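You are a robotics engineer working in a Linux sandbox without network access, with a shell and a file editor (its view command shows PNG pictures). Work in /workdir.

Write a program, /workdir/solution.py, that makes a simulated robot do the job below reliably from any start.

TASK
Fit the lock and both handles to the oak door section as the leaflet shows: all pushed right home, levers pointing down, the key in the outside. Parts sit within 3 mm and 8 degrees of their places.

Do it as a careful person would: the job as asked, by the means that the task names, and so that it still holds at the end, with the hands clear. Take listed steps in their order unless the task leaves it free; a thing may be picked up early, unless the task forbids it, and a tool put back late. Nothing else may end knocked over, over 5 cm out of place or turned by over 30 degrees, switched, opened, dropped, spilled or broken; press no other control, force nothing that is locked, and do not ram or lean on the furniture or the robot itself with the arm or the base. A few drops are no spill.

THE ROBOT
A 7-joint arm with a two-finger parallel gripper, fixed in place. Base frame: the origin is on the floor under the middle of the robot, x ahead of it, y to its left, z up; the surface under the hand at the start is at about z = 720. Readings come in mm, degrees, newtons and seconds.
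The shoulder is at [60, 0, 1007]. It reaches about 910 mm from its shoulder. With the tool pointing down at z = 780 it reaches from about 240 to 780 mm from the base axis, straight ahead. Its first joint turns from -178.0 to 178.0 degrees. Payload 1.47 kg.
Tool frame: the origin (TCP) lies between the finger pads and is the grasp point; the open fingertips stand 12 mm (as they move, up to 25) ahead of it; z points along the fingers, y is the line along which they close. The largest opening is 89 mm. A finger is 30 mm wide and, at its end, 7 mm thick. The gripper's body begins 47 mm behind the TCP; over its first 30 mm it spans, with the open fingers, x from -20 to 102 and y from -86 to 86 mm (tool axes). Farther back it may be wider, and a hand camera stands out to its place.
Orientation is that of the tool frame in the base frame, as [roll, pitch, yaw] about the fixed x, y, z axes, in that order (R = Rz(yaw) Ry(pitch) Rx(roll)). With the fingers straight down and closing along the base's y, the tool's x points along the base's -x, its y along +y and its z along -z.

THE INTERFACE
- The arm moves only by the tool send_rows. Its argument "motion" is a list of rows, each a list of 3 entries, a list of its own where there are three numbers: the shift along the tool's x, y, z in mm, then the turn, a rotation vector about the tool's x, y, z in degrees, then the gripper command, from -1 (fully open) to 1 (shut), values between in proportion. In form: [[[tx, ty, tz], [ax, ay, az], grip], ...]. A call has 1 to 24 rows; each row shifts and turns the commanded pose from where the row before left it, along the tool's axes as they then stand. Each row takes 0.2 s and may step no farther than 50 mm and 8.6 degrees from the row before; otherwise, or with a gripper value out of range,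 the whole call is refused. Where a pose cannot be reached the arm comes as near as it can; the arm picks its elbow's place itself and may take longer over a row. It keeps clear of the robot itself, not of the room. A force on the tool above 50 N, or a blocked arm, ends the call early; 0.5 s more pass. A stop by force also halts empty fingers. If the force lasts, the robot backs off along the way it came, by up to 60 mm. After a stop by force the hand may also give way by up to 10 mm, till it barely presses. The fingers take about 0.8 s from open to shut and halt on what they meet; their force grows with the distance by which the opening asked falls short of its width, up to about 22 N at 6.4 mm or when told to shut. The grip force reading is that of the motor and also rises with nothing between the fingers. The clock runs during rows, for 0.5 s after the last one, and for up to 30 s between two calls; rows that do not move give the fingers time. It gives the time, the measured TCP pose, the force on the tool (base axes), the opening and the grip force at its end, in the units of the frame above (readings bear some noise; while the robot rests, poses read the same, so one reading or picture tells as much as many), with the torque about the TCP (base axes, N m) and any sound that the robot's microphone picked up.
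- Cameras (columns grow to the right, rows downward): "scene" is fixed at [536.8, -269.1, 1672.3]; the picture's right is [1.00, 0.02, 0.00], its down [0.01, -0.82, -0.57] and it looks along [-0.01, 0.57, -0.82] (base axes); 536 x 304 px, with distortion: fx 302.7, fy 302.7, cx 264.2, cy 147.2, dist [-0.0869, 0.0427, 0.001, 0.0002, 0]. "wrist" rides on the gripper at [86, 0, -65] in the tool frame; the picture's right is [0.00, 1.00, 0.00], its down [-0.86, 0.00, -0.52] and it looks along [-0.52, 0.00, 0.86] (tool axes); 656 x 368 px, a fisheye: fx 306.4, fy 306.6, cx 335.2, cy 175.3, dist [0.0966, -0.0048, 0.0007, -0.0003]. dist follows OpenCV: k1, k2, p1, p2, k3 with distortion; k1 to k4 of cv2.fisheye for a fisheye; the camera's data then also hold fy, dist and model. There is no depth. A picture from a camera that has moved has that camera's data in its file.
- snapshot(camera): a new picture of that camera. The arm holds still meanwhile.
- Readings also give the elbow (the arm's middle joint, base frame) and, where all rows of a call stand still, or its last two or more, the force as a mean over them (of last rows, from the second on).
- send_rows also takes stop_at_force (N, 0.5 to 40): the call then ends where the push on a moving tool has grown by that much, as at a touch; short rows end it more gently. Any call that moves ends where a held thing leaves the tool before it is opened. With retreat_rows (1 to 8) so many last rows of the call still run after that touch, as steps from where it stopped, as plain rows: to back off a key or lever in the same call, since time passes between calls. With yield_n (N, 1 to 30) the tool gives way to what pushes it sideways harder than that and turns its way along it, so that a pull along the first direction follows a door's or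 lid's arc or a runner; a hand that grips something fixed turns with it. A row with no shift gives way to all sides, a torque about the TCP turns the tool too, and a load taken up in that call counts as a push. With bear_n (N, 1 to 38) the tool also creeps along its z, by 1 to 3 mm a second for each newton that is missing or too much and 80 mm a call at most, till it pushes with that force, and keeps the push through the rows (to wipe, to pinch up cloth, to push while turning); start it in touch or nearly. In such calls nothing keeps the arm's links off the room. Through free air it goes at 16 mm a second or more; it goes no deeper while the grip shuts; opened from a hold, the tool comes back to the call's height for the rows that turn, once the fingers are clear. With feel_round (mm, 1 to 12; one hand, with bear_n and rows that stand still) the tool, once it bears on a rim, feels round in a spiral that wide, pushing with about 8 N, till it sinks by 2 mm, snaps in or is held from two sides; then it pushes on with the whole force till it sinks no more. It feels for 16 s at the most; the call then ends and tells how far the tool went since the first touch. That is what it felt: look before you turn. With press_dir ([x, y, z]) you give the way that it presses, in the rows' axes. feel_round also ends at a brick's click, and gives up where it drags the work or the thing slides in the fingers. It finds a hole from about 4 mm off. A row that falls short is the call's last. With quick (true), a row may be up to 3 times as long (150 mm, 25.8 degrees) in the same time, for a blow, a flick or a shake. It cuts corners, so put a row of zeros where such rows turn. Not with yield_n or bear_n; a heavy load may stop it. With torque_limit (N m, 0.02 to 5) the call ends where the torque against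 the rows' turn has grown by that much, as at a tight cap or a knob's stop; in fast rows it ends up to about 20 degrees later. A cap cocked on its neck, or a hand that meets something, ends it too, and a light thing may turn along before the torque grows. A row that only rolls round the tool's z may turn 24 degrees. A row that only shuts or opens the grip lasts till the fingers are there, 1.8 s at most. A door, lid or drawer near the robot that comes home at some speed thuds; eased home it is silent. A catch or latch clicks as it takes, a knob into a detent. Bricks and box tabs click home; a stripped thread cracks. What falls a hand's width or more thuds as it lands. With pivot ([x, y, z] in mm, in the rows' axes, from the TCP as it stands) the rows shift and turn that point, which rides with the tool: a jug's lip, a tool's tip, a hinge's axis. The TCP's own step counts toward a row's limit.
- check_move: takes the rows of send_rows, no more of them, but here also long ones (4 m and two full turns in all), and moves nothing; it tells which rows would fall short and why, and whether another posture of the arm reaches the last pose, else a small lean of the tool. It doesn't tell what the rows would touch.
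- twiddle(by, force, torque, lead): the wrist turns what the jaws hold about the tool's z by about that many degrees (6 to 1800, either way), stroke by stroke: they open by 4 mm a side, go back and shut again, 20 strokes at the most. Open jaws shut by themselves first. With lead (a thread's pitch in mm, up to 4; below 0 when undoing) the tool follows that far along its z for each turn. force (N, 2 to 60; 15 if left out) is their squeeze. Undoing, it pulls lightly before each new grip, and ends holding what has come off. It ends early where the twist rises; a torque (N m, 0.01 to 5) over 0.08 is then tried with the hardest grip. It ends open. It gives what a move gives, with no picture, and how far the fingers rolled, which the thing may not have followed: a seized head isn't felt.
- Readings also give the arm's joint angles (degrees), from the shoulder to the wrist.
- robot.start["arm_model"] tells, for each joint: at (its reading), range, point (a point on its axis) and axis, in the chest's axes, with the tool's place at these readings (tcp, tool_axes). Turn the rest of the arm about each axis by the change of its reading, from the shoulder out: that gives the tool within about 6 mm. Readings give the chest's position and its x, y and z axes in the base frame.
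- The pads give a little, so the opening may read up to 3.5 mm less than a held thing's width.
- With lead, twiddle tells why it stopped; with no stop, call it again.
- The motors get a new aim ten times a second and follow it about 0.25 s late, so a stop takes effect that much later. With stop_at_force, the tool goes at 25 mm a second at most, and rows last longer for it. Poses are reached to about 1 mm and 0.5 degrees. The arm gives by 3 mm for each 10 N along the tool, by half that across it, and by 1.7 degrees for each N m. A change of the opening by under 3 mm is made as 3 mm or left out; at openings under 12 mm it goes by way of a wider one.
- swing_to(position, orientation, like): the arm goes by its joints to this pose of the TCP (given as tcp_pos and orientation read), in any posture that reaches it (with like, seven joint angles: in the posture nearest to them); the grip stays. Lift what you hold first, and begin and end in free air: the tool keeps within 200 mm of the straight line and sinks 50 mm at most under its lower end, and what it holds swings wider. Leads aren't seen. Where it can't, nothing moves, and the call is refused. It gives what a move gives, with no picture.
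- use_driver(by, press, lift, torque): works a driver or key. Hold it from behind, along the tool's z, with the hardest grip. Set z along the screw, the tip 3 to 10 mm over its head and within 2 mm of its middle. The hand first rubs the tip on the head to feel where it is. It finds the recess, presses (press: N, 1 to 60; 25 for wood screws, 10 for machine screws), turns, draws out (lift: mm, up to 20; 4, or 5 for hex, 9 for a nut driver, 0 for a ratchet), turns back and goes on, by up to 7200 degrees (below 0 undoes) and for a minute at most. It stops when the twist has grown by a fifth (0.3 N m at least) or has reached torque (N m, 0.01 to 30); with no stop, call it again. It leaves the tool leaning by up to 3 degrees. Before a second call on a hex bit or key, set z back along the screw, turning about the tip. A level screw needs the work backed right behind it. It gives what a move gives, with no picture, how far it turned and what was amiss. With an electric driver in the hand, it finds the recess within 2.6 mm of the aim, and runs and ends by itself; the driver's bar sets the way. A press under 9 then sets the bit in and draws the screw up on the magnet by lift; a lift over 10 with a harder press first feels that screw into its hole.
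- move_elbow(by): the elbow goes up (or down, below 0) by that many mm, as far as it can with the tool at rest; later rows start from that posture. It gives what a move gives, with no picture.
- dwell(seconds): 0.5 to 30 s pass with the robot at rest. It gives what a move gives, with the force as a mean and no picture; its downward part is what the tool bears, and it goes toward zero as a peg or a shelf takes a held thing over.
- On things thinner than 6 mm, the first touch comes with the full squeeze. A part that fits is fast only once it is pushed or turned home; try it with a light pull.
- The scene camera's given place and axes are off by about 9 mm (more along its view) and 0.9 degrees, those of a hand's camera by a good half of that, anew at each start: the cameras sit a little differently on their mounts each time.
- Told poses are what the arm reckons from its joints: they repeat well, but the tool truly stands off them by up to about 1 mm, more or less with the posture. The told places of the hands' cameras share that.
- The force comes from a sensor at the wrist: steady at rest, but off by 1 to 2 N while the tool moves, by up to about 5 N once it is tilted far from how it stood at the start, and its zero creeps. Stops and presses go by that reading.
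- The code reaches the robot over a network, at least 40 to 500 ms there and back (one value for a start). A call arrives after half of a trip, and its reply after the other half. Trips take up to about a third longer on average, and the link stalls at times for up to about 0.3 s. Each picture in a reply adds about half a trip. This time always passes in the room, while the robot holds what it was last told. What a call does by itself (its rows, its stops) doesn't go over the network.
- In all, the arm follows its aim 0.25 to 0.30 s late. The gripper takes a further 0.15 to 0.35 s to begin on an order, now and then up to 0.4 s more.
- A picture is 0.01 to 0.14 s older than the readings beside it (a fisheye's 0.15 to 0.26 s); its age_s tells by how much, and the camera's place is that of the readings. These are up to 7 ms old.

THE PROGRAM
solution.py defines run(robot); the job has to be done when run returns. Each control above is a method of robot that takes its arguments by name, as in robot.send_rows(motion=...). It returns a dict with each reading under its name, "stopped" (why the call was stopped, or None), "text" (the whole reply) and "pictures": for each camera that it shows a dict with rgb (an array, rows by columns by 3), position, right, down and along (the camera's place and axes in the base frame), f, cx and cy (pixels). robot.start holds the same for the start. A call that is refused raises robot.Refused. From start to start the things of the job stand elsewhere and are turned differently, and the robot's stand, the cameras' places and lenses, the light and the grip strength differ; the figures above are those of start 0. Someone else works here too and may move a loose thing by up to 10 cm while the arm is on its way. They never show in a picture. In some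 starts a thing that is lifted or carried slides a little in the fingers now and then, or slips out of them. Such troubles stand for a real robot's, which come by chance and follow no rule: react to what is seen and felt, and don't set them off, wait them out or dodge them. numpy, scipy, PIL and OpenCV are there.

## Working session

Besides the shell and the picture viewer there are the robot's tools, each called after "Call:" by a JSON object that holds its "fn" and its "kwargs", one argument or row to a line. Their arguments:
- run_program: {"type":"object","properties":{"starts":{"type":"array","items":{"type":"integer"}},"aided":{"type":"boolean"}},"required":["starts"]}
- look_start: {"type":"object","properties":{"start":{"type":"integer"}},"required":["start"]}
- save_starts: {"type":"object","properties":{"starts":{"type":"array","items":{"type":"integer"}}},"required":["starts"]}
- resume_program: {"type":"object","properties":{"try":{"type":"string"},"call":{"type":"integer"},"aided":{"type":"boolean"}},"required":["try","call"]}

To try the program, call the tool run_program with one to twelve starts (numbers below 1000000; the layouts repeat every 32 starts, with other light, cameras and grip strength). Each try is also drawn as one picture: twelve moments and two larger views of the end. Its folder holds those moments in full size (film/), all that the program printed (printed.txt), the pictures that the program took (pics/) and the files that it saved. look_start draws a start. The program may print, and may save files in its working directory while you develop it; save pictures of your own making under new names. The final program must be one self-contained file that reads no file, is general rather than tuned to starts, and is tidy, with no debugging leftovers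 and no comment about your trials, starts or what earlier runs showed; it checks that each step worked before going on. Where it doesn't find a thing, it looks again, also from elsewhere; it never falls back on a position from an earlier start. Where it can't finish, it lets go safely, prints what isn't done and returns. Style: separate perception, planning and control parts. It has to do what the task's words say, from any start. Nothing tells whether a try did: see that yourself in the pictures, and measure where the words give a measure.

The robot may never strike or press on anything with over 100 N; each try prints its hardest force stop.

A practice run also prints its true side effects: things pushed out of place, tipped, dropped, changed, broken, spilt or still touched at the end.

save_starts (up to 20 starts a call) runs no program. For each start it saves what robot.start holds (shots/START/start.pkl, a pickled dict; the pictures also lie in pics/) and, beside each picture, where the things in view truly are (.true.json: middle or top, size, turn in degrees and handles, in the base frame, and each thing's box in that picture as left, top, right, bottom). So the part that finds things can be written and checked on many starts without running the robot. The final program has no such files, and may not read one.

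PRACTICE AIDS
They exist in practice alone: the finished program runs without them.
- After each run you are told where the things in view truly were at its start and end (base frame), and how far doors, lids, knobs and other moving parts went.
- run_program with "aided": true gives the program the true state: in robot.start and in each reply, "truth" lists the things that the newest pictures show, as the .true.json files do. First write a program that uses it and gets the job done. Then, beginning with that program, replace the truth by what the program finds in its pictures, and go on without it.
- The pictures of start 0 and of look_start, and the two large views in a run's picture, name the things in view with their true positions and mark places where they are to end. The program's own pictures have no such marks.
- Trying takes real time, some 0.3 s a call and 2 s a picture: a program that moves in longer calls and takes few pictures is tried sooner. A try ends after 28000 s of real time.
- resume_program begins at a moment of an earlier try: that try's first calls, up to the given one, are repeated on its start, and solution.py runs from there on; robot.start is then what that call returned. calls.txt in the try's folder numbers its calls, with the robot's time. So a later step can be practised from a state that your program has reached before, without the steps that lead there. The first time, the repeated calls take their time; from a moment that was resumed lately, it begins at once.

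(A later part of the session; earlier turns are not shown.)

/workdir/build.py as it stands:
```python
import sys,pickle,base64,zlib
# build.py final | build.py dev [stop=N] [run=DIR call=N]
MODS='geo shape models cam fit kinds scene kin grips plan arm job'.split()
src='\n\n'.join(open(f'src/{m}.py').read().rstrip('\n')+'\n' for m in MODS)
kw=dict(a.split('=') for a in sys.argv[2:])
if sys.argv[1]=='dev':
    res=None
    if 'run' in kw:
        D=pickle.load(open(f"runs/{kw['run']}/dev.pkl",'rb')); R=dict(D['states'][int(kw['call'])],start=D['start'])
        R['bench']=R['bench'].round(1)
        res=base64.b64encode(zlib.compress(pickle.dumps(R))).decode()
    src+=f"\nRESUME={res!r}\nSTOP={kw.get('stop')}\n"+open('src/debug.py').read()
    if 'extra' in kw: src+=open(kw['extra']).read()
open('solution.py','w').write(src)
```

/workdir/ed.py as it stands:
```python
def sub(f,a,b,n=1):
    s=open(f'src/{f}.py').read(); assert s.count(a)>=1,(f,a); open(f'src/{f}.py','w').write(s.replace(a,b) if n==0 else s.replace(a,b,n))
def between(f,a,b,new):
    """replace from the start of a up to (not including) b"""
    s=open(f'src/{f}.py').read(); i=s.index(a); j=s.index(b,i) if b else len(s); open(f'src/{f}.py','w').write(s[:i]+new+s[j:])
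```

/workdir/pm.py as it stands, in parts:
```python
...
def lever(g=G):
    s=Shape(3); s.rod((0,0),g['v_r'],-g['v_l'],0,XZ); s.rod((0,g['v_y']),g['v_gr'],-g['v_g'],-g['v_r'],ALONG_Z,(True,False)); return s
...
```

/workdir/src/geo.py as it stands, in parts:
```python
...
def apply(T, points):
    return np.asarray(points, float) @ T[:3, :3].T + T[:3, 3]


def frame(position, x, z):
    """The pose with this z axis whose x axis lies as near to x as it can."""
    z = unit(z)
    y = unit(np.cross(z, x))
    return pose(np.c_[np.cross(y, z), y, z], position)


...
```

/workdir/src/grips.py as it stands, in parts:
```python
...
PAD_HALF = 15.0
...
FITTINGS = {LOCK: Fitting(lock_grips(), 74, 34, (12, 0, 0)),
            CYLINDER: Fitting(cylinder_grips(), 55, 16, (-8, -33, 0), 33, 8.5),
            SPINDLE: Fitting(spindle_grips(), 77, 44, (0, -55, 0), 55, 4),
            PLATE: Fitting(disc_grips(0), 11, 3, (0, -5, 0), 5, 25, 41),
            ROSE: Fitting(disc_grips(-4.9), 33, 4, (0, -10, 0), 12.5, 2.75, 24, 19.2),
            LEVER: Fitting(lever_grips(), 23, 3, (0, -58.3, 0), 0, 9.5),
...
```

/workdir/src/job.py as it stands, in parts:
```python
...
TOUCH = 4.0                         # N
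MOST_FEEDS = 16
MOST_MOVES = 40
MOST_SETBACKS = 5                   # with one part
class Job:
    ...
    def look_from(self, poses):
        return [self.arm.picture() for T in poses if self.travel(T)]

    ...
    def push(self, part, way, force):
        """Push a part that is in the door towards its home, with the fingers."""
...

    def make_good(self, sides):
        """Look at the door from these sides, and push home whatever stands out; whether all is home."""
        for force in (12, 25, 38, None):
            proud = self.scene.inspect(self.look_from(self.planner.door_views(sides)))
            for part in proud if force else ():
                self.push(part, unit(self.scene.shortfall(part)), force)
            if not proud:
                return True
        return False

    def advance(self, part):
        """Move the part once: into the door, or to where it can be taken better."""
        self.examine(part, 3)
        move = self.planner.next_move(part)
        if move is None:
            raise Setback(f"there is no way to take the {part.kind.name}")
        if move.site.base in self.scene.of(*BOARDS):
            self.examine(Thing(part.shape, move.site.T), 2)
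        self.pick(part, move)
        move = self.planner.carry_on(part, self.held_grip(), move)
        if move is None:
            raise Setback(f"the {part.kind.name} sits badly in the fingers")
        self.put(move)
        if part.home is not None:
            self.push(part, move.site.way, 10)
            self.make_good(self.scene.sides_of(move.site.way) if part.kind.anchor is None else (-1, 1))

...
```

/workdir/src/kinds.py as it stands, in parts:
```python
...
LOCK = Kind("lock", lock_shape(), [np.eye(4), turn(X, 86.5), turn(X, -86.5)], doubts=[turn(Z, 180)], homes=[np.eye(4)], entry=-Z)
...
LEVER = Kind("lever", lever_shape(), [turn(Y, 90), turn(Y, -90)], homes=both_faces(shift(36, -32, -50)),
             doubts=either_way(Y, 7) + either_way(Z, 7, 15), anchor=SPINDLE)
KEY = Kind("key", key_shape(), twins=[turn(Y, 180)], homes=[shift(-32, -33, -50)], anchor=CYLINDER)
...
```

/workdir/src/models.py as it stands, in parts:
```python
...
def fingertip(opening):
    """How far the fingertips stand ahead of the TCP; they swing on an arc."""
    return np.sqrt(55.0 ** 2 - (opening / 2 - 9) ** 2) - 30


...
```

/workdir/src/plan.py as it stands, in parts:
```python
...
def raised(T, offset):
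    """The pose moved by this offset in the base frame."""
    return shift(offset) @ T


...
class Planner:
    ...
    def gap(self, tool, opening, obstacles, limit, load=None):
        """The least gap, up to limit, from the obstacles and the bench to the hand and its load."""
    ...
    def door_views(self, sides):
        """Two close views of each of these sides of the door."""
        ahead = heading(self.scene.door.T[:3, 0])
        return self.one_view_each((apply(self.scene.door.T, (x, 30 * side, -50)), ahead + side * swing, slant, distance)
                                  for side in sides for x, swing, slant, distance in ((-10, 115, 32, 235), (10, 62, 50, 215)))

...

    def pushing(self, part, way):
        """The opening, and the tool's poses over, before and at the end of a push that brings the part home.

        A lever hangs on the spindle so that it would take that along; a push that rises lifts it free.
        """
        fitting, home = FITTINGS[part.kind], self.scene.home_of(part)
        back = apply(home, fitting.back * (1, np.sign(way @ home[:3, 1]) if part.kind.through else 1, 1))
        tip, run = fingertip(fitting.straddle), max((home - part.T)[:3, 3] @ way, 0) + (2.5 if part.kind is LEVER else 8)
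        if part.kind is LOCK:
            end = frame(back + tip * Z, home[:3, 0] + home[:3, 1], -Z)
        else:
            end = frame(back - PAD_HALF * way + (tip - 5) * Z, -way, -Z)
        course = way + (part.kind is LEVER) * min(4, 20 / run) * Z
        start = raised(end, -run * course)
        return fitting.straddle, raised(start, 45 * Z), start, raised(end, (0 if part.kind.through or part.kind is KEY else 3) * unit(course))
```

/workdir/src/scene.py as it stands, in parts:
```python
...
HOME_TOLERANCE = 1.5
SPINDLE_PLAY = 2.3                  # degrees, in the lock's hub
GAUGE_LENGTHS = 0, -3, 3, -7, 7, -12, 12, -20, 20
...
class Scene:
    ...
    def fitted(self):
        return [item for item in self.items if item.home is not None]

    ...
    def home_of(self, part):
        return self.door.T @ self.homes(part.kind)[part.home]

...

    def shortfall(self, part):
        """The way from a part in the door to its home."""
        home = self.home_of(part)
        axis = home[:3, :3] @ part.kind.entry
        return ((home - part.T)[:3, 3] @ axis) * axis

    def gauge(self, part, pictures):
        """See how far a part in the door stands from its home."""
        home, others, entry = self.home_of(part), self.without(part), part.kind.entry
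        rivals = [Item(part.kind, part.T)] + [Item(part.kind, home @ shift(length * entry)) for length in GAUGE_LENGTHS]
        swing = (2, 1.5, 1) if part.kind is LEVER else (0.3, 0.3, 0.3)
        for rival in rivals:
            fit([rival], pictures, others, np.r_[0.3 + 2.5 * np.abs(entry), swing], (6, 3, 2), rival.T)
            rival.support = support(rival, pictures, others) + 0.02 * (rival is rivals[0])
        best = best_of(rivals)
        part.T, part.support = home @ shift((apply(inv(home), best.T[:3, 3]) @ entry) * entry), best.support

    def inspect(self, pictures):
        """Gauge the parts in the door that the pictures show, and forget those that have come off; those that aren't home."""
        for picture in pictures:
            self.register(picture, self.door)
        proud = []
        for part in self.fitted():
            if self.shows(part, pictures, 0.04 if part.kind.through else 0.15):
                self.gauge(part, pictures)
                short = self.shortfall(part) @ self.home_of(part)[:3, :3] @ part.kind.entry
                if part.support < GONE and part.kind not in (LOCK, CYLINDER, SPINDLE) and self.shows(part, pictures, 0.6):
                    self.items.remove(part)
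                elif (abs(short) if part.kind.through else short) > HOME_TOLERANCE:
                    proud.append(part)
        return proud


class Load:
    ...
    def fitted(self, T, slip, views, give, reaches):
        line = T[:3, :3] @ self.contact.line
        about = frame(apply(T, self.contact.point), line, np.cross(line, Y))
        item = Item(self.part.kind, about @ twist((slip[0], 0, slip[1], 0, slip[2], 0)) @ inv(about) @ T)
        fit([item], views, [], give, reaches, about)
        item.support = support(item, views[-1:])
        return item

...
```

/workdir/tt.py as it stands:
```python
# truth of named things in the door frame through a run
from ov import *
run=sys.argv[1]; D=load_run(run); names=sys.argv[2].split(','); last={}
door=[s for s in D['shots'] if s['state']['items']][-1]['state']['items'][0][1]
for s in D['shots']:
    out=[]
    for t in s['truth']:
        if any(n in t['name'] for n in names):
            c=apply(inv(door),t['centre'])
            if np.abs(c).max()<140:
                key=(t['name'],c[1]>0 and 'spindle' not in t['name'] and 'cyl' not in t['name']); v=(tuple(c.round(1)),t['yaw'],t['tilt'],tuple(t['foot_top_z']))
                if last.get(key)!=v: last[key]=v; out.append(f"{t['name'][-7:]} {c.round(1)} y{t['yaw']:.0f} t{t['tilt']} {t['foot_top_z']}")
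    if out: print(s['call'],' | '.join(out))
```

```bash
cd /workdir && export OMP_NUM_THREADS=1; grep -v "confirm\|reg \|held" runs/032_start0/log.txt | cut -c1-250 | head -150;  python3 tt.py 032_start0 "spindle,steel" | head -50
```

```text
[867]  inspect 4 lock0 0.65 -0.2(0.7) keyhol0 0.56 -0.1(0.0) cylind0 0.63 -0.1(-0.1) lever0 0.46 -14.5(-10.2) lever1 0.51 -0.4(0.3) rose0 0.63 0.5(0.9) rose1 0.60 0.4(-0.6) keyhol1 0.59 -0.2(0.2) PROUD ['lever'] LOST [] 3s
[867]  push lever 6
[884]  inspect 4 lock0 0.65 -0.3(0.7) keyhol0 0.57 0.2(0.0) cylind0 0.62 0.0(0.6) lever0 0.56 -0.4(1.1) lever1 0.52 -7.3(-5.4) rose0 0.63 0.6(0.9) rose1 0.62 0.4(-0.6) keyhol1 0.60 -0.4(-1.2) PROUD ['lever'] LOST [] 3s
[884]  push lever 6
[901]  inspect 4 lock0 0.65 -0.2(0.7) keyhol0 0.57 -0.1(0.0) cylind0 0.64 0.1(0.6) lever0 0.56 -3.8(-1.7) lever1 0.52 -0.8(1.7) rose0 0.63 0.5(0.9) rose1 0.59 0.3(-0.6) keyhol1 0.60 -0.4(-1.2) PROUD ['lever'] LOST [] 3s
[901]  push lever 6
[918]  inspect 4 lock0 0.65 -0.2(0.7) keyhol0 0.56 -0.2(0.0) cylind0 0.64 0.2(0.6) lever0 0.54 -0.3(1.8) lever1 0.54 -4.3(-2.5) rose0 0.60 0.6(0.9) rose1 0.60 0.2(-0.6) keyhol1 0.59 -0.4(-1.2) PROUD ['lever'] LOST [] 3s
[918]  push lever 6
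[935]  inspect 4 lock0 0.65 -0.2(0.7) keyhol0 0.56 -0.1(0.0) cylind0 0.62 0.1(0.6) lever0 0.55 -3.7(-2.5) lever1 0.51 -0.8(1.7) rose0 0.64 0.6(0.9) rose1 0.57 0.3(-0.6) keyhol1 0.59 -0.5(-1.2) PROUD ['lever'] LOST [] 2s
[935] END clock 2057 cpu 18 wall 235
860 spindle [ 36.1 -11.3 -50.4] y-45 t2 [854.0, 865.0] | l lever [  36.    60.8 -102.4] y135 t1 [745.0, 870.0] | l lever [  36.9  -71.4 -106.4] y-44 t3 [741.0, 868.0]
877 l lever [  36.    66.5 -104.4] y135 t3 [742.0, 869.0] | l lever [  36.9  -60.1 -103.4] y-45 t1 [744.0, 869.0]
882 spindle [ 36.1  -4.2 -50.4] y-45 t0 [856.0, 864.0]
894 l lever [  36.    59.4 -104.4] y135 t2 [743.0, 869.0] | l lever [  36.9  -62.9 -104.4] y-44 t1 [744.0, 869.0]
911 l lever [  36.    63.7 -104.4] y134 t2 [743.0, 869.0] | l lever [  36.2  -59.4 -103.4] y-45 t1 [744.0, 869.0]
928 l lever [  36.    59.4 -104.4] y135 t2 [743.0, 869.0] | l lever [  36.2  -63.6 -104.4] y-45 t1 [744.0, 869.0]
```

```bash
cd /workdir && cat > e2.py <<'EOF'
from ed import *
between('plan','    def pushing(',None,'''    def pushing(self, part, way):
        """The opening, and the tool's poses over, before and at the end of a push that brings the part home.

        A lever hangs on the spindle so that it would take that along; a push that rises lifts it free.
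        """
        fitting, home, slack = FITTINGS[part.kind], self.scene.home_of(part), self.scene.slack(part)
        back = apply(home, fitting.back * (1, np.sign(way @ home[:3, 1]) if part.kind.through else 1, 1))
        tip, run = fingertip(fitting.straddle), max((home - part.T)[:3, 3] @ way, 0) + (4 if part.kind is LEVER else 8)
        if part.kind is LOCK:
            end = frame(back + tip * Z, home[:3, 0] + home[:3, 1], -Z)
        else:
            end = frame(back - PAD_HALF * way + (tip - 5) * Z, -way, -Z)
        course = way + (part.kind is LEVER and not slack) * min(1.5, 20 / run) * Z
        start, beyond = raised(end, -run * course), 0 if slack or part.kind.through or part.kind is KEY else 3
        return fitting.straddle, raised(start, 45 * Z), start, raised(end, (beyond - slack) * course)
''')
between('scene','    def shortfall(','    def gauge(','''    def way_home(self, part):
        """The direction from a part in the door towards its home."""
        axis = self.home_of(part)[:3, :3] @ part.kind.entry
        return -axis if part.kind.through and (self.home_of(part) - part.T)[:3, 3] @ axis < 0 else axis

    def shortfall(self, part):
        return (self.home_of(part) - part.T)[:3, 3] @ self.way_home(part)

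    def slack(self, part):
        """How far from home the part is best left: two levers that move as one with the spindle share a small gap."""
        shares = [self.shortfall(lever) / 2 for lever in self.fitted() if lever.kind is part.kind is LEVER]
        return sum(shares) if len(shares) == 2 and 0.6 < sum(shares) < MOST_SLACK else 0.0

''')
sub('scene','''                short = self.shortfall(part) @ self.home_of(part)[:3, :3] @ part.kind.entry
''','')
sub('scene','''                elif (abs(short) if part.kind.through else short) > HOME_TOLERANCE:
                    proud.append(part)
        return proud
''','''                else:
                    gauged.append(part)
        return [part for part in gauged if self.shortfall(part) > max(HOME_TOLERANCE, self.slack(part) + 0.6)]
''')
sub('scene','        proud = []\n','        gauged = []\n')
sub('scene','SPINDLE_PLAY =','MOST_SLACK = 2.1\nSPINDLE_PLAY =')
between('job','    def make_good(','    def advance(','''    def make_good(self, sides):
        """Look at the door from these sides, and push home whatever stands out; whether all is home."""
        pushes = Counter()
        while proud := self.scene.inspect(self.look_from(self.planner.door_views(sides))):
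            carriers = [part for part in proud if part.kind.through]        # other parts ride on these
            if any(pushes[part] == len(PUSHES) for part in proud):
                return False
            for part in carriers or proud:
                self.push(part, self.scene.way_home(part), PUSHES[pushes[part]])
                pushes[part] += 1
            sides = (-1, 1)
        return True

''')
sub('job','MOST_FEEDS = 16\n','PUSHES = 10, 10, 20, 35             # N, for a part that stays out\nMOST_FEEDS = 16\n')
EOF
python3 e2.py; export OMP_NUM_THREADS=1; python3 build.py dev
```

```text
(no output)
```

Call:
{"fn": "run_program", "kwargs": {
  "starts": [1,2,3,5],
  "aided": true
}}

```text
start 1: the program ran to its end; ended at 3024 s after 1412 calls; force stops 0; side effects: none; picture: runs/033_start1/film.png
truly, at the start (base frame, mm): sash lock middle [221.0, 747.0, 772.0], turned -179.0 degrees; square spindle middle [579.0, 327.0, 747.0], turned -37.0 degrees; lock cylinder middle [541.0, 261.0, 751.0], turned -37.0 degrees; lever rose middle [70.0, 700.0, 731.0], turned -31.0 degrees; keyhole plate middle [190.0, 582.0, 754.0], turned -46.0 degrees; steel lever middle [112.0, 483.0, 791.0], turned 134.0 degrees; lever rose middle [326.0, 532.0, 745.0], turned 1.0 degrees; keyhole plate middle [461.0, 297.0, 754.0], turned -37.0 degrees; steel lever middle [296.0, 199.0, 734.0], turned 126.0 degrees; door key middle [486.0, 209.0, 747.0], turned -37.0 degrees; cylinder board middle [485.0, 253.0, 752.0], turned -37.0 degrees
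truly, at the end (base frame, mm): sash lock middle [371.0, 434.0, 879.0], turned -45.0 degrees; square spindle middle [397.0, 459.0, 860.0], turned 136.0 degrees; lock cylinder middle [345.0, 406.0, 860.0], turned -45.0 degrees; lever rose middle [382.0, 475.0, 860.0], turned 135.0 degrees; keyhole plate middle [364.0, 388.0, 859.0], turned 135.0 degrees; steel lever middle [112.0, 483.0, 791.0], turned 134.0 degrees; keyhole plate middle [528.0, -16.0, 745.0], turned 0.0 degrees; steel lever middle [296.0, 199.0, 734.0], turned 126.0 degrees; door key middle [486.0, 209.0, 747.0], turned -37.0 degrees; cylinder board middle [485.0, 253.0, 752.0], turned -37.0 degrees
truly, parts that move: brown sample box lid flap turns from 90 (shut) to 0 (open) degrees: 0 at the start, 0 to 0 on the way, 0 at the end; brown sample box right lid wing turns from 90 (shut) to 0 (open) degrees: 0 at the start, 0 to 0 on the way, 0 at the end
Trying again: the keyhole plate does not go in.
Trying again: there is no free way.
Trying again: something is not where it was.
Trying again: the keyhole plate doesn't stay put in the fingers.
Trying again: something is not where it was.
Trying again: something is not where it was.
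Trying again: the keyhole plate does not go in.
Trying again: the keyhole plate is not where it was.
Trying again: something is not where it was.
Trying again: the keyhole plate doesn't stay put in the fingers.
Trying again: something is not where it was.
Trying again: something is not where it was.
Trying again: something is not where it was.
st_pictures(item.centre[None], pictures, self.without(item), 8)[0] if near else []
            ~~~~~~~~~~~~~~~~~~~~~~~~~~~~~~~~~~~~~~~~~~~~~~~~~~~~~~~~~~~~~~~~~^^^
IndexError: list index out of range

start 2: the program ran to its end; ended at 2737 s after 1201 calls; force stops 0; side effects: none; picture: runs/033_start2/film.png
truly, at the start (base frame, mm): sash lock middle [-8.0, 745.0, 763.0], turned 129.0 degrees; square spindle middle [608.0, 304.0, 747.0], turned -45.0 degrees; lock cylinder middle [562.0, 244.0, 751.0], turned -45.0 degrees; lever rose middle [244.0, 786.0, 731.0], turned -132.0 degrees; keyhole plate middle [131.0, 649.0, 754.0], turned -47.0 degrees; steel lever middle [159.0, 515.0, 729.0], turned 154.0 degrees; lever rose middle [304.0, 278.0, 745.0], turned 59.0 degrees; keyhole plate middle [488.0, 290.0, 754.0], turned -45.0 degrees; steel lever middle [335.0, 448.0, 738.0], turned -8.0 degrees; door key middle [501.0, 200.0, 747.0], turned -45.0 degrees
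truly, at the end (base frame, mm): sash lock middle [301.0, 505.0, 879.0], turned -45.0 degrees; square spindle middle [327.0, 530.0, 860.0], turned -45.0 degrees; lock cylinder middle [282.0, 469.0, 859.0], turned -45.0 degrees; lever rose middle [244.0, 786.0, 731.0], turned -132.0 degrees; keyhole plate middle [487.0, 425.0, 725.0], turned 102.0 degrees; steel lever middle [159.0, 515.0, 729.0], turned 154.0 degrees; lever rose middle [312.0, 545.0, 860.0], turned 135.0 degrees; keyhole plate middle [302.0, 450.0, 858.0], turned -45.0 degrees; steel lever middle [335.0, 448.0, 738.0], turned -8.0 degrees; door key middle [501.0, 200.0, 747.0], turned -45.0 degrees; lock board middle [86.0, 667.0, 752.0], turned -47.0 degrees; leaflet middle [-71.0, 920.0, 838.0], turned -135.0 degrees; brown sample box lid flap middle [516.0, 933.0, 721.0], turned to 0.0 degrees (shut 90.0, open 0.0)
truly, parts that move: brown sample box lid flap turns from 90 (shut) to 0 (open) degrees: 0 at the start, 0 to 0 on the way, 0 at the end
Trying again: the keyhole plate does not go in.
Trying again: something is not where it was.
Trying again: the keyhole plate does not come up.
Trying again: there is no way to take the rose.
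Trying again: the keyhole plate doesn't stay put in the fingers.
Trying again: there is no way to take the rose.
Trying again: something is not where it was.
Trying again: there is no free way.
Trying again: the keyhole plate doesn't stay put in the fingers.
Trying again: something is not where it was.
Trying again: the keyhole plate does not go in.
Trying again: something is not where it was.
Trying again: something is not where it was.
Trying again: the arm was stopped on its way.
Trying again: the keyhole plate slipped from the fingers.
Trying again: there is no way to take the rose.
Trying again: there is no way to take the rose.
Trying again: there is no way to take the rose.

start 3: the program ran to its end; ended at 975 s after 411 calls; force stops 0; side effects: none; picture: runs/033_start3/film.png
truly, at the start (base frame, mm): sash lock middle [512.0, 298.0, 772.0], turned -95.0 degrees; square spindle middle [563.0, -392.0, 747.0], turned -89.0 degrees; lock cylinder middle [488.0, -403.0, 751.0], turned -89.0 degrees; lever rose middle [372.0, 133.0, 731.0], turned 95.0 degrees; keyhole plate middle [494.0, 204.0, 754.0], turned -95.0 degrees; steel lever middle [278.0, 54.0, 729.0], turned 40.0 degrees; lever rose middle [265.0, -223.0, 745.0], turned -4.0 degrees; keyhole plate middle [466.0, -318.0, 754.0], turned -89.0 degrees; steel lever middle [364.0, -235.0, 734.0], turned -4.0 degrees; door key middle [413.0, -392.0, 747.0], turned -89.0 degrees; leaflet middle [500.0, 501.0, 838.0], turned 180.0 degrees; lock board middle [478.0, 251.0, 752.0], turned -95.0 degrees
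truly, at the end (base frame, mm): sash lock middle [470.0, -55.0, 879.0], turned -90.0 degrees; square spindle middle [506.0, -56.0, 860.0], turned 90.0 degrees; lock cylinder middle [432.0, -61.0, 860.0], turned -89.0 degrees; lever rose middle [372.0, 133.0, 731.0], turned 95.0 degrees; keyhole plate middle [494.0, 204.0, 754.0], turned -95.0 degrees; steel lever middle [278.0, 54.0, 729.0], turned 40.0 degrees; lever rose middle [265.0, -223.0, 745.0], turned -4.0 degrees; keyhole plate middle [482.0, -185.0, 745.0], turned 158.0 degrees; steel lever middle [364.0, -234.0, 734.0], turned -4.0 degrees; door key middle [413.0, -392.0, 747.0], turned -89.0 degrees; lock board middle [478.0, 251.0, 752.0], turned -95.0 degrees; leaflet middle [500.0, 501.0, 838.0], turned 180.0 degrees
Trying again: the keyhole plate is not where it was.
Trying again: the keyhole plate does not go in.
Trying again: there is no free way.
st_pictures(item.centre[None], pictures, self.without(item), 8)[0] if near else []
            ~~~~~~~~~~~~~~~~~~~~~~~~~~~~~~~~~~~~~~~~~~~~~~~~~~~~~~~~~~~~~~~~~^^^
IndexError: list index out of range

start 5: the program ran to its end; ended at 0 s after 0 calls; force stops 0; side effects: none; picture: runs/033_start5/film.png
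truly, at the start (base frame, mm): sash lock middle [275.0, 611.0, 772.0], turned -45.0 degrees; square spindle middle [786.0, 205.0, 747.0], turned -52.0 degrees; lock cylinder middle [734.0, 150.0, 751.0], turned -52.0 degrees; lever rose middle [191.0, 646.0, 734.0], turned 135.0 degrees; keyhole plate middle [335.0, 537.0, 754.0], turned -45.0 degrees; steel lever middle [370.0, 459.0, 735.0], turned -137.0 degrees; lever rose middle [453.0, 179.0, 745.0], turned 35.0 degrees; keyhole plate middle [665.0, 204.0, 754.0], turned -52.0 degrees; steel lever middle [488.0, 89.0, 733.0], turned 129.0 degrees; door key middle [667.0, 113.0, 747.0], turned -52.0 degrees
truly, at the end (base frame, mm): sash lock middle [275.0, 611.0, 772.0], turned -45.0 degrees; square spindle middle [786.0, 205.0, 747.0], turned -52.0 degrees; lock cylinder middle [734.0, 150.0, 751.0], turned -52.0 degrees; lever rose middle [191.0, 646.0, 734.0], turned 135.0 degrees; keyhole plate middle [335.0, 537.0, 754.0], turned -45.0 degrees; steel lever middle [370.0, 459.0, 735.0], turned -137.0 degrees; lever rose middle [453.0, 179.0, 745.0], turned 35.0 degrees; keyhole plate middle [665.0, 204.0, 754.0], turned -52.0 degrees; steel lever middle [488.0, 89.0, 733.0], turned 129.0 degrees; door key middle [667.0, 113.0, 747.0], turned -52.0 degrees
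solution.py", line 2070, in g
    r=f(*a,**k)
  File "solution.py", line 1780, in survey
    raise Setback("the door section is not to be seen")
<run_path>.Setback: the door section is not to be seen
```

```bash
cd /workdir; cat > lg <<'EOF'
#!/bin/bash
# lg RUN [from [to]] [pattern to drop]
grep -v "${4:-confirm\|reg \|held\|anchor}" runs/$1/log.txt | awk -F'[][]' -v a=${2:-0} -v b=${3:-99999} '$2>=a && $2<=b' | cut -c1-${W:-200}
EOF
chmod +x lg; ./lg 033_start3; cat runs/033_start5/log.txt | head
```

```text
[23]  found lock b 0.61 [  8. 306.  32.] cylind 0.70 [ -23. -309.   32.] leafle 0.63 [ 29. 558. 114.] leafle 0.73 [ 252. -243.  137.] keyhol 0.64 [ 24. 260.  32.] lock 0.76 [ 42. 355.  51.] keyhol 0.5
[33] survey door [470.2 -55.4 909.9] 0.79 lock 0.61 cyli 0.70 leaf 0.63 leaf 0.73 keyh 0.64 lock 0.76 keyh 0.52 cyli 0.74 spin 0.69 key 0.78 leve 0.53 leve 0.50 rose 0.72 rose 0.55 45s
[33] == lock at [ 42. 355.  52.] clock 117 cpu 47 wall 138
[43]  review 3 lock b 0.63 d0.8/0 keyhol 0.65 d1.2/1 lock 0.61 d2.0/3 1s
[43]  plan HOME0 c1.2 take 0/-38 0.0 leave 0/8 1.2 sh11 1s
[57]  picked F [ 0.   0.2 -4.4]
[57]  carry HOME0 c1.0 take - leave 1/8 1.0 sh12
[59]   aim [-0.1 -0.2 -0.4] [-0.   0.  -0.1]
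[61]   aim [ 0.1 -0.1  1.1] [-0.  -0.  -0.2]
[64]   lead 12.0 -> 66.7 F [-1.2  0.1 -3.5] off [ 0.1 -0.1  1.1]
[68]   lead 57.1 -> 65.2 F [-0.8  0.2 -3.4] off [-0.5 -0.1  1.1]
[72]   lead 55.7 -> 66.1 F [-1.4 -0.2 -3.6] off [ 0.2 -0.1  1.1]
[76]   lead 56.9 -> 66.0 F [-1.2  0.1 -3.5] off [-0.4 -0.3  1.1]
[80]   lead 56.6 -> 65.2 F [-1.2  0.4 -3.4] off [-1.  -0.4  1.1]
[84]   lead 55.9 -> 65.0 F [-1.1  0.5 -3.4] off [-1.5 -0.3  1.1]
[88]   lead 55.9 -> 63.0 F [-0.2  0.3 -4.4] off [-2.1 -0.1  1.1]
[89]   lead 65.5 -> 66.5 F [-0.2 -0.2 -4.2] off [-2.1 -0.1  1.1]
[94]   lead 12.0 -> 21.4 F [ 1.   0.3 -4.6] off [-3.5 -0.1  1.1]
[98]  push lock 10
[112]  inspect 2 lock0 0.68 -0.1(0.2) PROUD [] LOST [] 0s
[112] == cylinder at [  17. -349.   31.] clock 307 cpu 51 wall 307
[120]  review 3 cylind 0.71 d0.4/0 keyhol 0.59 d4.0/175 cylind 0.71 d0.8/1 spindl 0.65 d1.7/24 1s
[120]  plan HOME0 c2.3 take 0/-44 0.5 leave 0/-76 1.5 sh12 3s
[134]  picked F [-0.1  0.4 -1.5]
[134]  carry HOME0 c1.5 take - leave 1/-76 1.5 sh13
[148]   touch 0.6 2.30 
[151]   aim [-0.3 -0.2  0.5] [-0.  0.  0.]
[153]   aim [-0.2  0.1  0.9] [-0.1 -0.  -0.1]
[156]   lead 13.0 -> 37.7 F [-0.8  0.7 -2.4] off [-0.2  0.1  0.9]
[161]   lead 13.0 -> 12.4 F [-0.4  0.3 -0.1] off [-0.6  0.1  0.4]
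[163]   touch 1.5 0.10 
[167]  push cylinder 10
[179]  inspect 2 lock0 0.67 -0.1(0.2) cylind0 0.59 0.1(0.3) PROUD [] LOST [] 0s
[179] == spindle at [  94. -337.   26.] clock 455 cpu 57 wall 453
[187]  review 3 cylind 0.66 d0.6/0 spindl 0.54 d1.8/6 0s
[187]  plan HOME0 c1.9 take 19/129 0.0 leave 0/-78 1.7 sh39 1s
[201]  picked F [ 0.6 -0.3 -1.3]
[201]  carry HOME0 c1.8 take - leave 0/-78 1.8 sh39
[223]   touch 0.6 4.90 
[226]   aim [-0.1 -0.3 -1.6] [-0.  -0.   0.1]
[228]   aim [-0.1  0.1 -1.5] [-0.1 -0.1  0.1]
[232]   lead 39.0 -> 38.2 F [ 1.6  0.  -0.3] off [-0.1  0.1 -1.5]
[234]   touch 1.5 0.10 
[238]  push spindle 10
[251]  inspect 2 lock0 0.69 -0.2(0.2) cylind0 0.57 0.2(0.3) spindl0 0.51 2.8(3.4) PROUD ['spindle'] LOST [] 1s
[251]  push spindle 10
[269]  inspect 4 lock0 0.73 -0.3(0.2) cylind0 0.57 0.2(0.3) spindl0 0.55 -0.8(-0.6) PROUD [] LOST [] 1s
[269] == keyhole plate at [ 24. 259.  32.] clock 670 cpu 61 wall 648
[278]  review 3 lock b 0.69 d0.8/0 keyhol 0.57 d1.3/2 rose 0.65 d0.9/1 1s
[278]  plan HOME1 c1.4 take 1/59 0.0 leave 0/92 1.0 sh1 3s
[285] SETBACK the keyhole plate is not where it was
[287] == keyhole plate at [  -4. -264.   34.] clock 724 cpu 66 wall 690
[297]  review 3 cylind 0.70 d0.4/0 keyhol 0.53 d0.3/0 key 0.75 d1.2/4 1s
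[297]  plan HOME1 c1.4 take 0/128 0.0 leave 0/92 1.0 sh1 3s
[308]  picked F [-0.1  0.4 -0.7]
[308]  carry HOME1 c1.2 take - leave 1/92 1.2 sh1
[324]   touch 0.6 3.60 
[327]   aim [ 0.6 -0.2 -0.8] [ 0.  -0.2  0.1]
[329]   aim [ 0.4 -0.3 -0.8] [ 0.1 -0.1  0.1]
[332]   lead 1.0 -> 3.3 F [ 0.1  1.  -0.4] off [ 0.4 -0.3 -0.8]
[336]   lead 1.0 -> 3.2 F [-0.   1.5 -0.2] off [-0.3 -0.3 -0.8]
[340]   lead 1.0 -> 3.9 F [-0.2  1.8 -0.6] off [-0.4 -0.3 -0.2]
[341]   lead 6.4 -> 5.6 F [-0.1  0.5 -1.1] off [-0.4 -0.3 -0.2]
[343]   lead 5.6 -> 6.6 F [-0.1  0.5 -1.2] off [ 1.  -0.3 -0.2]
[344]   lead 1.0 -> 3.5 F [ 0.2  0.9 -0.7] off [ 1.  -0.3 -0.2]
[348]   lead 1.0 -> 3.8 F [ 0.1  1.1 -0.8] off [ 0.3 -0.3  0.5]
[352]   lead 1.0 -> 3.8 F [-0.1  1.7 -0.2] off [ 0.3 -0.3 -0.9]
[356]   lead 1.0 -> 4.0 F [ 0.1  1.1 -0.6] off [ 0.2 -0.3 -0.3]
[360]   lead 1.0 -> 3.5 F [-0.1  1.2 -0.6] off [ 0.2 -0.3  0.4]
[364]   lead 1.0 -> 5.1 F [ 0.6  0.2 -3.3] off [ 0.2 -0.3  0.4]
[365]   lead 7.6 -> 5.6 F [ 0.6 -4.2 -4. ] off [ 0.2 -0.3  0.4]
[368]   lead 1.0 -> 5.8 F [ 1.   1.2 -4.1] off [ 0.3 -0.3 -0.2]
[369]   lead 8.3 -> 6.4 F [-0.  -3.6 -4.3] off [ 0.3 -0.3 -0.2]
[372]   lead 1.0 -> 6.4 F [ 0.6  0.9 -2.8] off [ 0.5 -0.3 -0.8]
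[373]   lead 8.9 -> 7.6 F [ 1.1 -2.7 -3.6] off [ 0.5 -0.3 -0.8]
[376]   lead 1.0 -> 4.3 F [-0.5  0.7  0.2] off [ 0.6 -0.3 -1.4]
[377]   lead 6.8 -> 4.9 F [-0.9 -3.1  1.2] off [ 0.6 -0.3 -1.4]
[380]   lead 1.0 -> 4.6 F [-0.2  1.4  0.3] off [ 0.4 -0.3 -0.8]
[381]   lead 7.1 -> 5.3 F [-0.4 -3.3 -0.4] off [ 0.4 -0.3 -0.8]
[383]   lead 5.3 -> 6.1 F [ 1.  -2.  -0.7] off [ 0.2 -0.3 -0.3]
[384]   lead 1.0 -> 5.1 F [ 0.6  1.3 -0.8] off [ 0.2 -0.3 -0.3]
[388]   lead 1.0 -> 3.7 F [ 0.5  1.1 -0.5] off [-1.2 -0.3 -0.3]
[392]   lead 1.0 -> 3.5 F [-0.1  3.8 -1.4] off [-0.8 -0.3  0.2]
[393]   lead 6.0 -> 3.9 F [-0.2  1.5 -0.7] off [-0.8 -0.3  0.2]
[395] SETBACK the keyhole plate does not go in
[403] == rose at [-99. 187.  11.] clock 948 cpu 74 wall 972
[403]  route None 0s
[409]  review 2 rose 0.65 d0.7/1 0s
[409]  plan st[221. 119.  25.] c10.3 take 36/-157 1.1 leave 54/-37 0.5 sh0 4s
[411]  route None 0s
[411] SETBACK there is no free way
[411] == rose at [-206. -168.   25.] clock 975 cpu 79 wall 992
[411]  route None 0s
[411]  route None 0s
[411]  route None 0s
[411] Traceback (most recent call last):
[411] END clock 975 cpu 80 wall 993
[0]  route None 0s
[0]  route None 0s
[0]  route None 0s
[0]  route None 0s
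[0]  route None 0s
[0]  route None 0s
[0]  route None 0s
[0]  route None 0s
[0]  route None 0s
[0] SETBACK the door section is not to be seen
```

```bash
cd /workdir && export OMP_NUM_THREADS=1; ./lg 033_start3 43 112 lead; ./lg 033_start3 278 345 zzz; python3 tt.py 033_start3 "cylinder,plate,sash" | head -30
```

```text
[43]  review 3 lock b 0.63 d0.8/0 keyhol 0.65 d1.2/1 lock 0.61 d2.0/3 1s
[43]  plan HOME0 c1.2 take 0/-38 0.0 leave 0/8 1.2 sh11 1s
[48]  confirm 0.66 [-0.7 -0.1 -0.4  0.1  0.2 -0.2] err [-0.2 -0.1 -0.2]
[50]  confirm 0.61 [-0.2  0.  -0.2  0.1  0.1 -0.1] err [-0.4 -0.  -0.5]
[52]  confirm 0.62 [-0.4 -0.2 -0.5  0.2  0.3  0.1] err [-1.  -0.  -0.9]
[55]  held 0.62 w21.7 [-0.2  0.1 -0.4  0.   0.4  0. ] err [-1.2  0.1 -1.1] 
[57]  held 0.66 w21.7 [ 0.  -0.1 -0.   0.   0.   0. ] err [-2.   0.4 -0.9] 
[57]  picked F [ 0.   0.2 -4.4]
[57]  carry HOME0 c1.0 take - leave 1/8 1.0 sh12
[59]  held 0.59 w21.7 [ 0. -0.  0.  0.  0.  0.] err [-2.  -0.9 -1.5] 
[59]   reg [0.  0.2 0.4]
[59]   aim [-0.1 -0.2 -0.4] [-0.   0.  -0.1]
[61]  held 0.59 w21.7 [-0.  -0.  -0.1  0.   0.1  0. ] err [-1.8 -0.4 -1.8] 
[61]   reg [-0.1  0.1 -1.1]
[61]   aim [ 0.1 -0.1  1.1] [-0.  -0.  -0.2]
[66]  held 0.61 w21.7 [-0. -0. -0. -0.  0.  0.] err [-1.7 -0.7 -1.6] 
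[70]  held 0.60 w21.7 [-0. -0.  0.  0. -0.  0.] err [-2.1  0.1 -0.9] 
[74]  held 0.60 w21.7 [-0.1  0.  -0.1 -0.   0.  -0. ] err [-1.5  0.  -1.8] 
[78]  held 0.60 w21.7 [ 0.  0.  0.  0. -0.  0.] err [-2.1 -0.6 -1.1] 
[82]  held 0.60 w21.7 [ 0. -0.  0.  0. -0. -0.] err [-1.8 -1.  -1.7] 
[86]  held 0.61 w21.7 [-0. -0. -0. -0.  0. -0.] err [-1.7 -0.2 -1.7] 
[90]  held 0.59 w21.7 [ 0.  -0.   0.   0.  -0.1  0. ] err [-1.8 -0.3 -1.1] 
[98]  push lock 10
[102]   reg [-0.1  0.8 -0.4]
[112]   reg [ 0.2  0.2 -0.5]
[112]   reg [ 0.2  0.5 -0. ]
[112]  inspect 2 lock0 0.68 -0.1(0.2) PROUD [] LOST [] 0s
[112] == cylinder at [  17. -349.   31.] clock 307 cpu 51 wall 307
[278]  review 3 lock b 0.69 d0.8/0 keyhol 0.57 d1.3/2 rose 0.65 d0.9/1 1s
[278]  plan HOME1 c1.4 take 1/59 0.0 leave 0/92 1.0 sh1 3s
[283]  confirm 0.32 [ 0.3 -0.1 -0.1  0.   0.   0.3] err [ 0.3 -0.6 -0.5]
[285]  confirm 0.24 [0. 0. 0. 0. 0. 0.] err [ 0.3 -0.6 -0.5]
[285] SETBACK the keyhole plate is not where it was
[287] == keyhole plate at [  -4. -264.   34.] clock 724 cpu 66 wall 690
[297]  review 3 cylind 0.70 d0.4/0 keyhol 0.53 d0.3/0 key 0.75 d1.2/4 1s
[297]  plan HOME1 c1.4 take 0/128 0.0 leave 0/92 1.0 sh1 3s
[299]  confirm 0.46 [-0.1  0.4  0.  -0.1 -0.  -0.1] err [ 0.4 -1.3 -0.3]
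[301]  confirm 0.56 [-0.  -0.2 -0.2  0.  -0.  -0.1] err [ 0.4 -1.1 -0.1]
[303]  confirm 0.63 [-0.1 -0.4 -0.3 -0.1  0.1  0.2] err [ 0.3 -0.8  0.2]
[306]  held 0.62 w49.8 [ 0.  -0.3  0.2 -0.1  0.6 -0.1] err [-0.4 -0.8  0.2] 
[308]  held 0.64 w49.8 [-0.   0.2  0.2 -0.1  0.2 -0. ] err [ 0.2 -1.2  0. ] 
[308]  picked F [-0.1  0.4 -0.7]
[308]  carry HOME1 c1.2 take - leave 1/92 1.2 sh1
[310]  held 0.63 w49.8 [ 0.   0.9  0.5 -7.4  0.5 -0.1] err [ 0.3 -1.4 -0.5] SLID
[324]   touch 0.6 3.60 
[327]  held 0.58 w49.8 [ 0.  -0.2 -0.1  0.1 -0.3 -0. ] err [ 0.5 -1.4 -1.1] 
[327]   reg [-0.5  0.2 -0.5]
[327]   anchor [ 0.3 -0.   0. ]
[327]   aim [ 0.6 -0.2 -0.8] [ 0.  -0.2  0.1]
[329]  held 0.57 w49.8 [ 0.   0.  -0.   0.1  0.1  0. ] err [ 0.  -1.7 -0.2] 
[329]   reg [-0.5  0.3 -0.6]
[329]   anchor [-0. -0.  0.]
[329]   aim [ 0.4 -0.3 -0.8] [ 0.1 -0.1  0.1]
[332]   lead 1.0 -> 3.3 F [ 0.1  1.  -0.4] off [ 0.4 -0.3 -0.8]
[334]  held 0.60 w49.8 [ 0.   0.  -0.   0.1 -0.   0. ] err [ 0.3 -2.1 -0.2] 
[336]   lead 1.0 -> 3.2 F [-0.   1.5 -0.2] off [-0.3 -0.3 -0.8]
[338]  held 0.60 w49.8 [ 0.  -0.1 -0.1  0.1  0.4  0. ] err [ 0.8 -1.5 -0.9] 
[340]   lead 1.0 -> 3.9 F [-0.2  1.8 -0.6] off [-0.4 -0.3 -0.2]
[341]   lead 6.4 -> 5.6 F [-0.1  0.5 -1.1] off [-0.4 -0.3 -0.2]
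[342]  held 0.61 w49.8 [-0.   0.  -0.  -0.   0.4 -0. ] err [ 0.3 -2.  -0.7] 
[343]   lead 5.6 -> 6.6 F [-0.1  0.5 -1.2] off [ 1.  -0.3 -0.2]
[344]   lead 1.0 -> 3.5 F [ 0.2  0.9 -0.7] off [ 1.  -0.3 -0.2]
59 sh lock [ 2.9  0.5 69.1] y-90 t1 [935.0, 1023.0]
61 sh lock [ 1.9  0.4 49.1] y-90 t1 [914.0, 1004.0]
66 sh lock [ 2.9  0.4 41.1] y-90 t1 [906.0, 995.0]
70 sh lock [ 1.9 -0.6 39.1] y-90 t1 [905.0, 994.0]
74 sh lock [ 1.9  0.4 41.1] y-90 t1 [906.0, 995.0]
78 sh lock [ 1.9  0.4 40.1] y-91 t1 [905.0, 995.0]
82 sh lock [ 0.9  0.4 40.1] y-90 t1 [905.0, 994.0]
90 sh lock [ 0.9  0.4 38.1] y-90 t1 [904.0, 993.0]
102 sh lock [ -0.3   0.4 -30.9] y-90 t0 [836.0, 922.0]
136 ylinder [ -8.1 -49.6  21.2] y-90 t5 [920.0, 942.0]
151 ylinder [-37.2 -78.7 -49.8] y-90 t0 [852.0, 869.0]
153 ylinder [-38.2 -60.7 -49.8] y-90 t1 [852.0, 869.0]
158 ylinder [-38.2 -40.7 -48.8] y-90 t1 [852.0, 869.0]
171 ylinder [-38.3 -11.7 -50.8] y-91 t2 [850.0, 869.0]
177 ylinder [-38.3   0.3 -49.8] y-90 t0 [851.0, 868.0]
310 e plate [-0.2 22.4 41.1] y-90 t8 [926.0, 977.0]
327 e plate [-38.3  63.3 -48.9] y-90 t1 [835.0, 886.0]
329 e plate [-37.3  44.3 -50.8] y-90 t1 [834.0, 885.0]
334 ylinder [-38.3   0.3 -49.8] y-89 t0 [851.0, 868.0] | e plate [-38.3  34.3 -50.8] y-90 t1 [834.0, 885.0]
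338 ylinder [-38.3   0.3 -49.8] y-88 t0 [851.0, 868.0] | e plate [-39.3  34.3 -49.8] y-90 t1 [834.0, 885.0]
342 ylinder [-38.3  -0.7 -49.8] y-90 t1 [851.0, 868.0] | e plate [-38.3  34.3 -49.8] y-90 t2 [834.0, 885.0]
346 ylinder [-38.3   0.3 -49.8] y-91 t2 [851.0, 869.0] | e plate [-37.3  34.3 -48.8] y-90 t2 [835.0, 886.0]
350 ylinder [-38.3   0.3 -49.8] y-90 t1 [851.0, 868.0] | e plate [-38.3  34.3 -49.8] y-91 t2 [834.0, 886.0]
354 ylinder [-38.3  -0.7 -49.8] y-90 t1 [851.0, 868.0] | e plate [-38.3  34.3 -49.8] y-90 t2 [834.0, 885.0]
358 e plate [-38.3  35.3 -49.8] y-90 t2 [834.0, 885.0]
362 ylinder [-38.3  -0.7 -49.8] y-89 t0 [851.0, 868.0] | e plate [-38.3  34.3 -49.8] y-90 t0 [835.0, 885.0]
366 ylinder [-38.3  -0.7 -49.8] y-90 t2 [851.0, 869.0] | e plate [-38.3  34.3 -49.8] y-90 t4 [834.0, 886.0]
374 e plate [-37.3  36.3 -49.8] y-90 t4 [834.0, 886.0]
378 ylinder [-38.3  -0.7 -49.8] y-91 t2 [851.0, 869.0] | e plate [-37.3  33.3 -50.8] y-90 t3 [833.0, 886.0]
382 ylinder [-38.3  -0.7 -49.8] y-90 t2 [851.0, 869.0] | e plate [-37.3  33.3 -49.8] y-90 t4 [833.0, 886.0]
```

```bash
cd /workdir && export OMP_NUM_THREADS=1; W=150 ./lg 033_start1 0 700 "confirm\|reg \|held\|anchor\|lead"
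```

```text
[23]  found lock b 0.67 [-43. 279.  31.] cylind 0.70 [ -47. -209.   32.] leafle 0.68 [ 30. 555. 124.] leafle 0.60 [ 29. 535. 113.] lever 0.55 [-149.  
[33] survey door [371.9 435.  909.9] 0.79 lock 0.67 cyli 0.70 leaf 0.68 leaf 0.60 leve 0.55 keyh 0.64 keyh 0.64 cyli 0.73 spin 0.68 key 0.77 lock 0.69
[33] == lock at [114. 327.  52.] clock 115 cpu 51 wall 140
[43]  review 3 lock b 0.73 d1.1/0 lock 0.63 d0.7/0 0s
[43]  plan HOME0 c1.4 take 15/-167 0.0 leave 15/-9 1.2 sh15 0s
[59]  picked F [ 0.2  0.1 -4.7]
[59]  carry HOME0 c1.4 take - leave 15/-9 1.3 sh16
[63]   aim [0.1 0.2 1.1] [0.  0.  0.1]
[65]   aim [0.2 0.2 1.7] [0. 0. 0.]
[94]  push lock 10
[108]  inspect 2 lock0 0.69 -0.2(0.3) PROUD [] LOST [] 0s
[108] == cylinder at [  -2. -244.   32.] clock 303 cpu 54 wall 301
[116]  review 3 cylind 0.66 d0.6/0 cylind 0.64 d1.3/2 spindl 0.61 d1.5/4 key 0.75 d1.3/6 0s
[116]  plan HOME0 c2.3 take 0/-63 0.5 leave 0/-96 1.5 sh12 2s
[131]  picked F [ 0.1  0.1 -2.3]
[131]  carry HOME0 c1.7 take - leave 0/-96 1.7 sh12
[142]   touch 0.6 2.50 
[145]   aim [-0.3 -0.   0.3] [ 0.  -0.1  0.1]
[147]   aim [-0.6  0.3  0.5] [-0.  -0.1  0.1]
[155]   touch 1.5 -0.10 
[159]  push cylinder 10
[171]  inspect 2 cylind0 0.54 0.8(1.3) lock0 0.68 -0.3(0.3) PROUD [] LOST [] 0s
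[171] == spindle at [  71. -223.   27.] clock 435 cpu 58 wall 427
[180]  review 3 spindl 0.56 d0.3/0 0s
[180]  plan HOME0 c1.7 take 0/111 0.0 leave 0/-95 1.7 sh39 1s
[193]  picked F [ 0.4 -0.3 -0.7]
[193]  carry HOME0 c1.9 take - leave 0/-95 1.9 sh40
[211]   touch 0.6 3.50 
[214]   aim [-0.3 -0.3 -0.7] [-0.   0.1  0.1]
[216]   aim [-0.2 -0.1 -0.7] [-0.1  0.   0.1]
[223]   touch 1.5 0.10 
[227]  push spindle 10
[241]  inspect 2 cylind0 0.52 0.6(1.3) spindl0 0.54 -0.5(-0.1) lock0 0.67 -0.3(0.3) PROUD [] LOST [] 1s
[241] == keyhole plate at [-24. 233.  33.] clock 582 cpu 62 wall 563
[248]  review 3 lock b 0.65 d0.5/0 keyhol 0.60 d0.6/3 rose 0.57 d12.0/180 1s
[248]  plan HOME1 c1.4 take 0/55 0.0 leave 0/75 1.0 sh1 3s
[261]  picked F [ 0.4 -0.1 -0.9]
[261]  carry HOME1 c1.0 take - leave 1/76 1.0 sh0
[274]   touch 0.6 3.10 
[277]   aim [0.5 0.6 0.6] [-0.1  0.2 -0. ]
[279]   aim [0.5 0.  0.8] [-0.   0.2 -0.1]
[296]   touch 0.6 3.10 
[299]   aim [ 0.6  0.3 -0.4] [-0.1  0.2 -0. ]
[301]   aim [ 0.7  0.3 -0.3] [-0.1  0.2 -0. ]
[366] SETBACK the keyhole plate does not go in
[374] == keyhole plate at [ -34. -164.   33.] clock 817 cpu 71 wall 815
[383]  review 3 cylind 0.69 d0.3/0 keyhol 0.51 d2.1/3 key 0.74 d1.0/0 1s
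[383]  plan HOME0 c1.4 take 1/-72 0.0 leave 0/-96 1.0 sh1 3s
[397]  picked F [ 0.4  0.3 -0.4]
[397]  carry HOME0 c1.1 take - leave 1/-96 1.1 sh1
[412]   touch 0.6 2.90 
[415]   aim [-0.7 -0.1  0.4] [0.1 0.  0.1]
[417]   aim [-0.4  0.2  0.4] [ 0.  -0.   0.1]
[432]   touch 0.6 2.50 
[435]   aim [-0.  -0.1  0.2] [ 0.  -0.1  0.1]
[437]   aim [-0.2  0.3  0.3] [ 0.1 -0.1  0. ]
[443]   touch 0.6 0.70 
[446]   aim [-0.3  0.1  0.4] [ 0.1 -0.1  0.1]
[448]   aim [-0.   0.3  0.5] [ 0.  -0.1  0.1]
[472]   touch 0.6 5.10 
[473]  route None 0s
[473] SETBACK there is no free way
[481] == rose at [-26. 400.  11.] clock 1006 cpu 77 wall 1007
[490]  review 3 lock b 0.68 d0.3/0 rose 0.76 d1.2/5 1s
[490]  plan HOME1 c4.1 take 8/-130 0.0 leave 66/55 1.0 sh1 3s
[505]  picked F [ 0.1  0.5 -0.7]
[505]  carry HOME1 c3.3 take - leave 67/55 1.1 sh1
[514]   touch 0.6 1.80 
[527]   touch 0.6 2.90 
[530]   aim [0.2 0.4 0.8] [-0.   2.2  0. ]
[532]   aim [0.4 0.1 0.9] [-0.   2.2  0. ]
[543]   touch 1.5 0.10 
[547]  push rose 10
[559]  inspect 2 cylind0 0.55 -3.1(-3.7) spindl0 0.52 -0.9(-0.8) lock0 0.72 -0.0(0.3) rose1 0.58 -0.1(-0.4) PROUD ['cylinder'] LOST [] 1s
[559]  push cylinder 10
[577]  inspect 4 cylind0 0.58 -0.1(-0.1) spindl0 0.59 -1.2(-0.8) lock0 0.73 -0.1(0.3) rose1 0.59 -0.1(-0.4) PROUD [] LOST [] 1s
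[577] == rose at [46. 92. 25.] clock 1227 cpu 86 wall 1205
[585]  review 3 rose 0.51 d12.5/180 1s
[585]  plan st[-81. 130.  25.] c4.9 take 15/118 0.0 leave 15/-40 0.0 sh0 3s
[598]  picked F [ 0.1  0.1 -0.2]
[598]  carry st[-81. 130.  25.] c0.2 take - leave 15/-40 0.1 sh0
[601]   aim [0. 0. 0.] [ 0.  0. -0.]
[603]   aim [-0. -0.  0.] [ 0.  0. -0.]
[609] == rose at [-80. 129.  25.] clock 1308 cpu 91 wall 1284
[618]  review 3 lock b 0.72 d0.3/0 rose 0.56 d1.5/1 1s
[618]  plan HOME0 c1.3 take 0/139 0.0 leave 0/-95 0.9 sh1 2s
[631]  picked F [ 0.2 -0.1 -0.3]
[631]  carry HOME0 c0.9 take - leave 0/-95 0.9 sh1
[647]   touch 0.6 3.00 
[658]   touch 0.6 2.60 
[661]   aim [-0.2 -0.   0.5] [ 0.1 -0.4  0. ]
[663]   aim [-0.5  0.3  0.7] [ 0.  -0.4  0. ]
[668]   touch 1.5 0.10 
[672]  push rose 10
[684]  inspect 2 cylind0 0.54 -0.4(-0.1) spindl0 0.53 -1.2(-0.8) lock0 0.72 -0.2(0.3) rose0 0.57 0.3(0.8) PROUD [] LOST [] 1s
[684] == keyhole plate at [-189. -411.   25.] clock 1459 cpu 96 wall 1435
[692]  review 3 cylind 0.68 d0.6/0 keyhol 0.13 d3.6/171 GONE 1s
[700]  review 6 cylind 0.71 d0.2/0 keyhol 0.35 d2.1/24 key 0.75 d1.3/2 1s
[700]  found keyhol 0.74 [-168. -428.    5.] 3s
[700] SETBACK something is not where it was
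[700] == keyhole plate at [-168. -428.    5.] clock 1510 cpu 101 wall 1473
```

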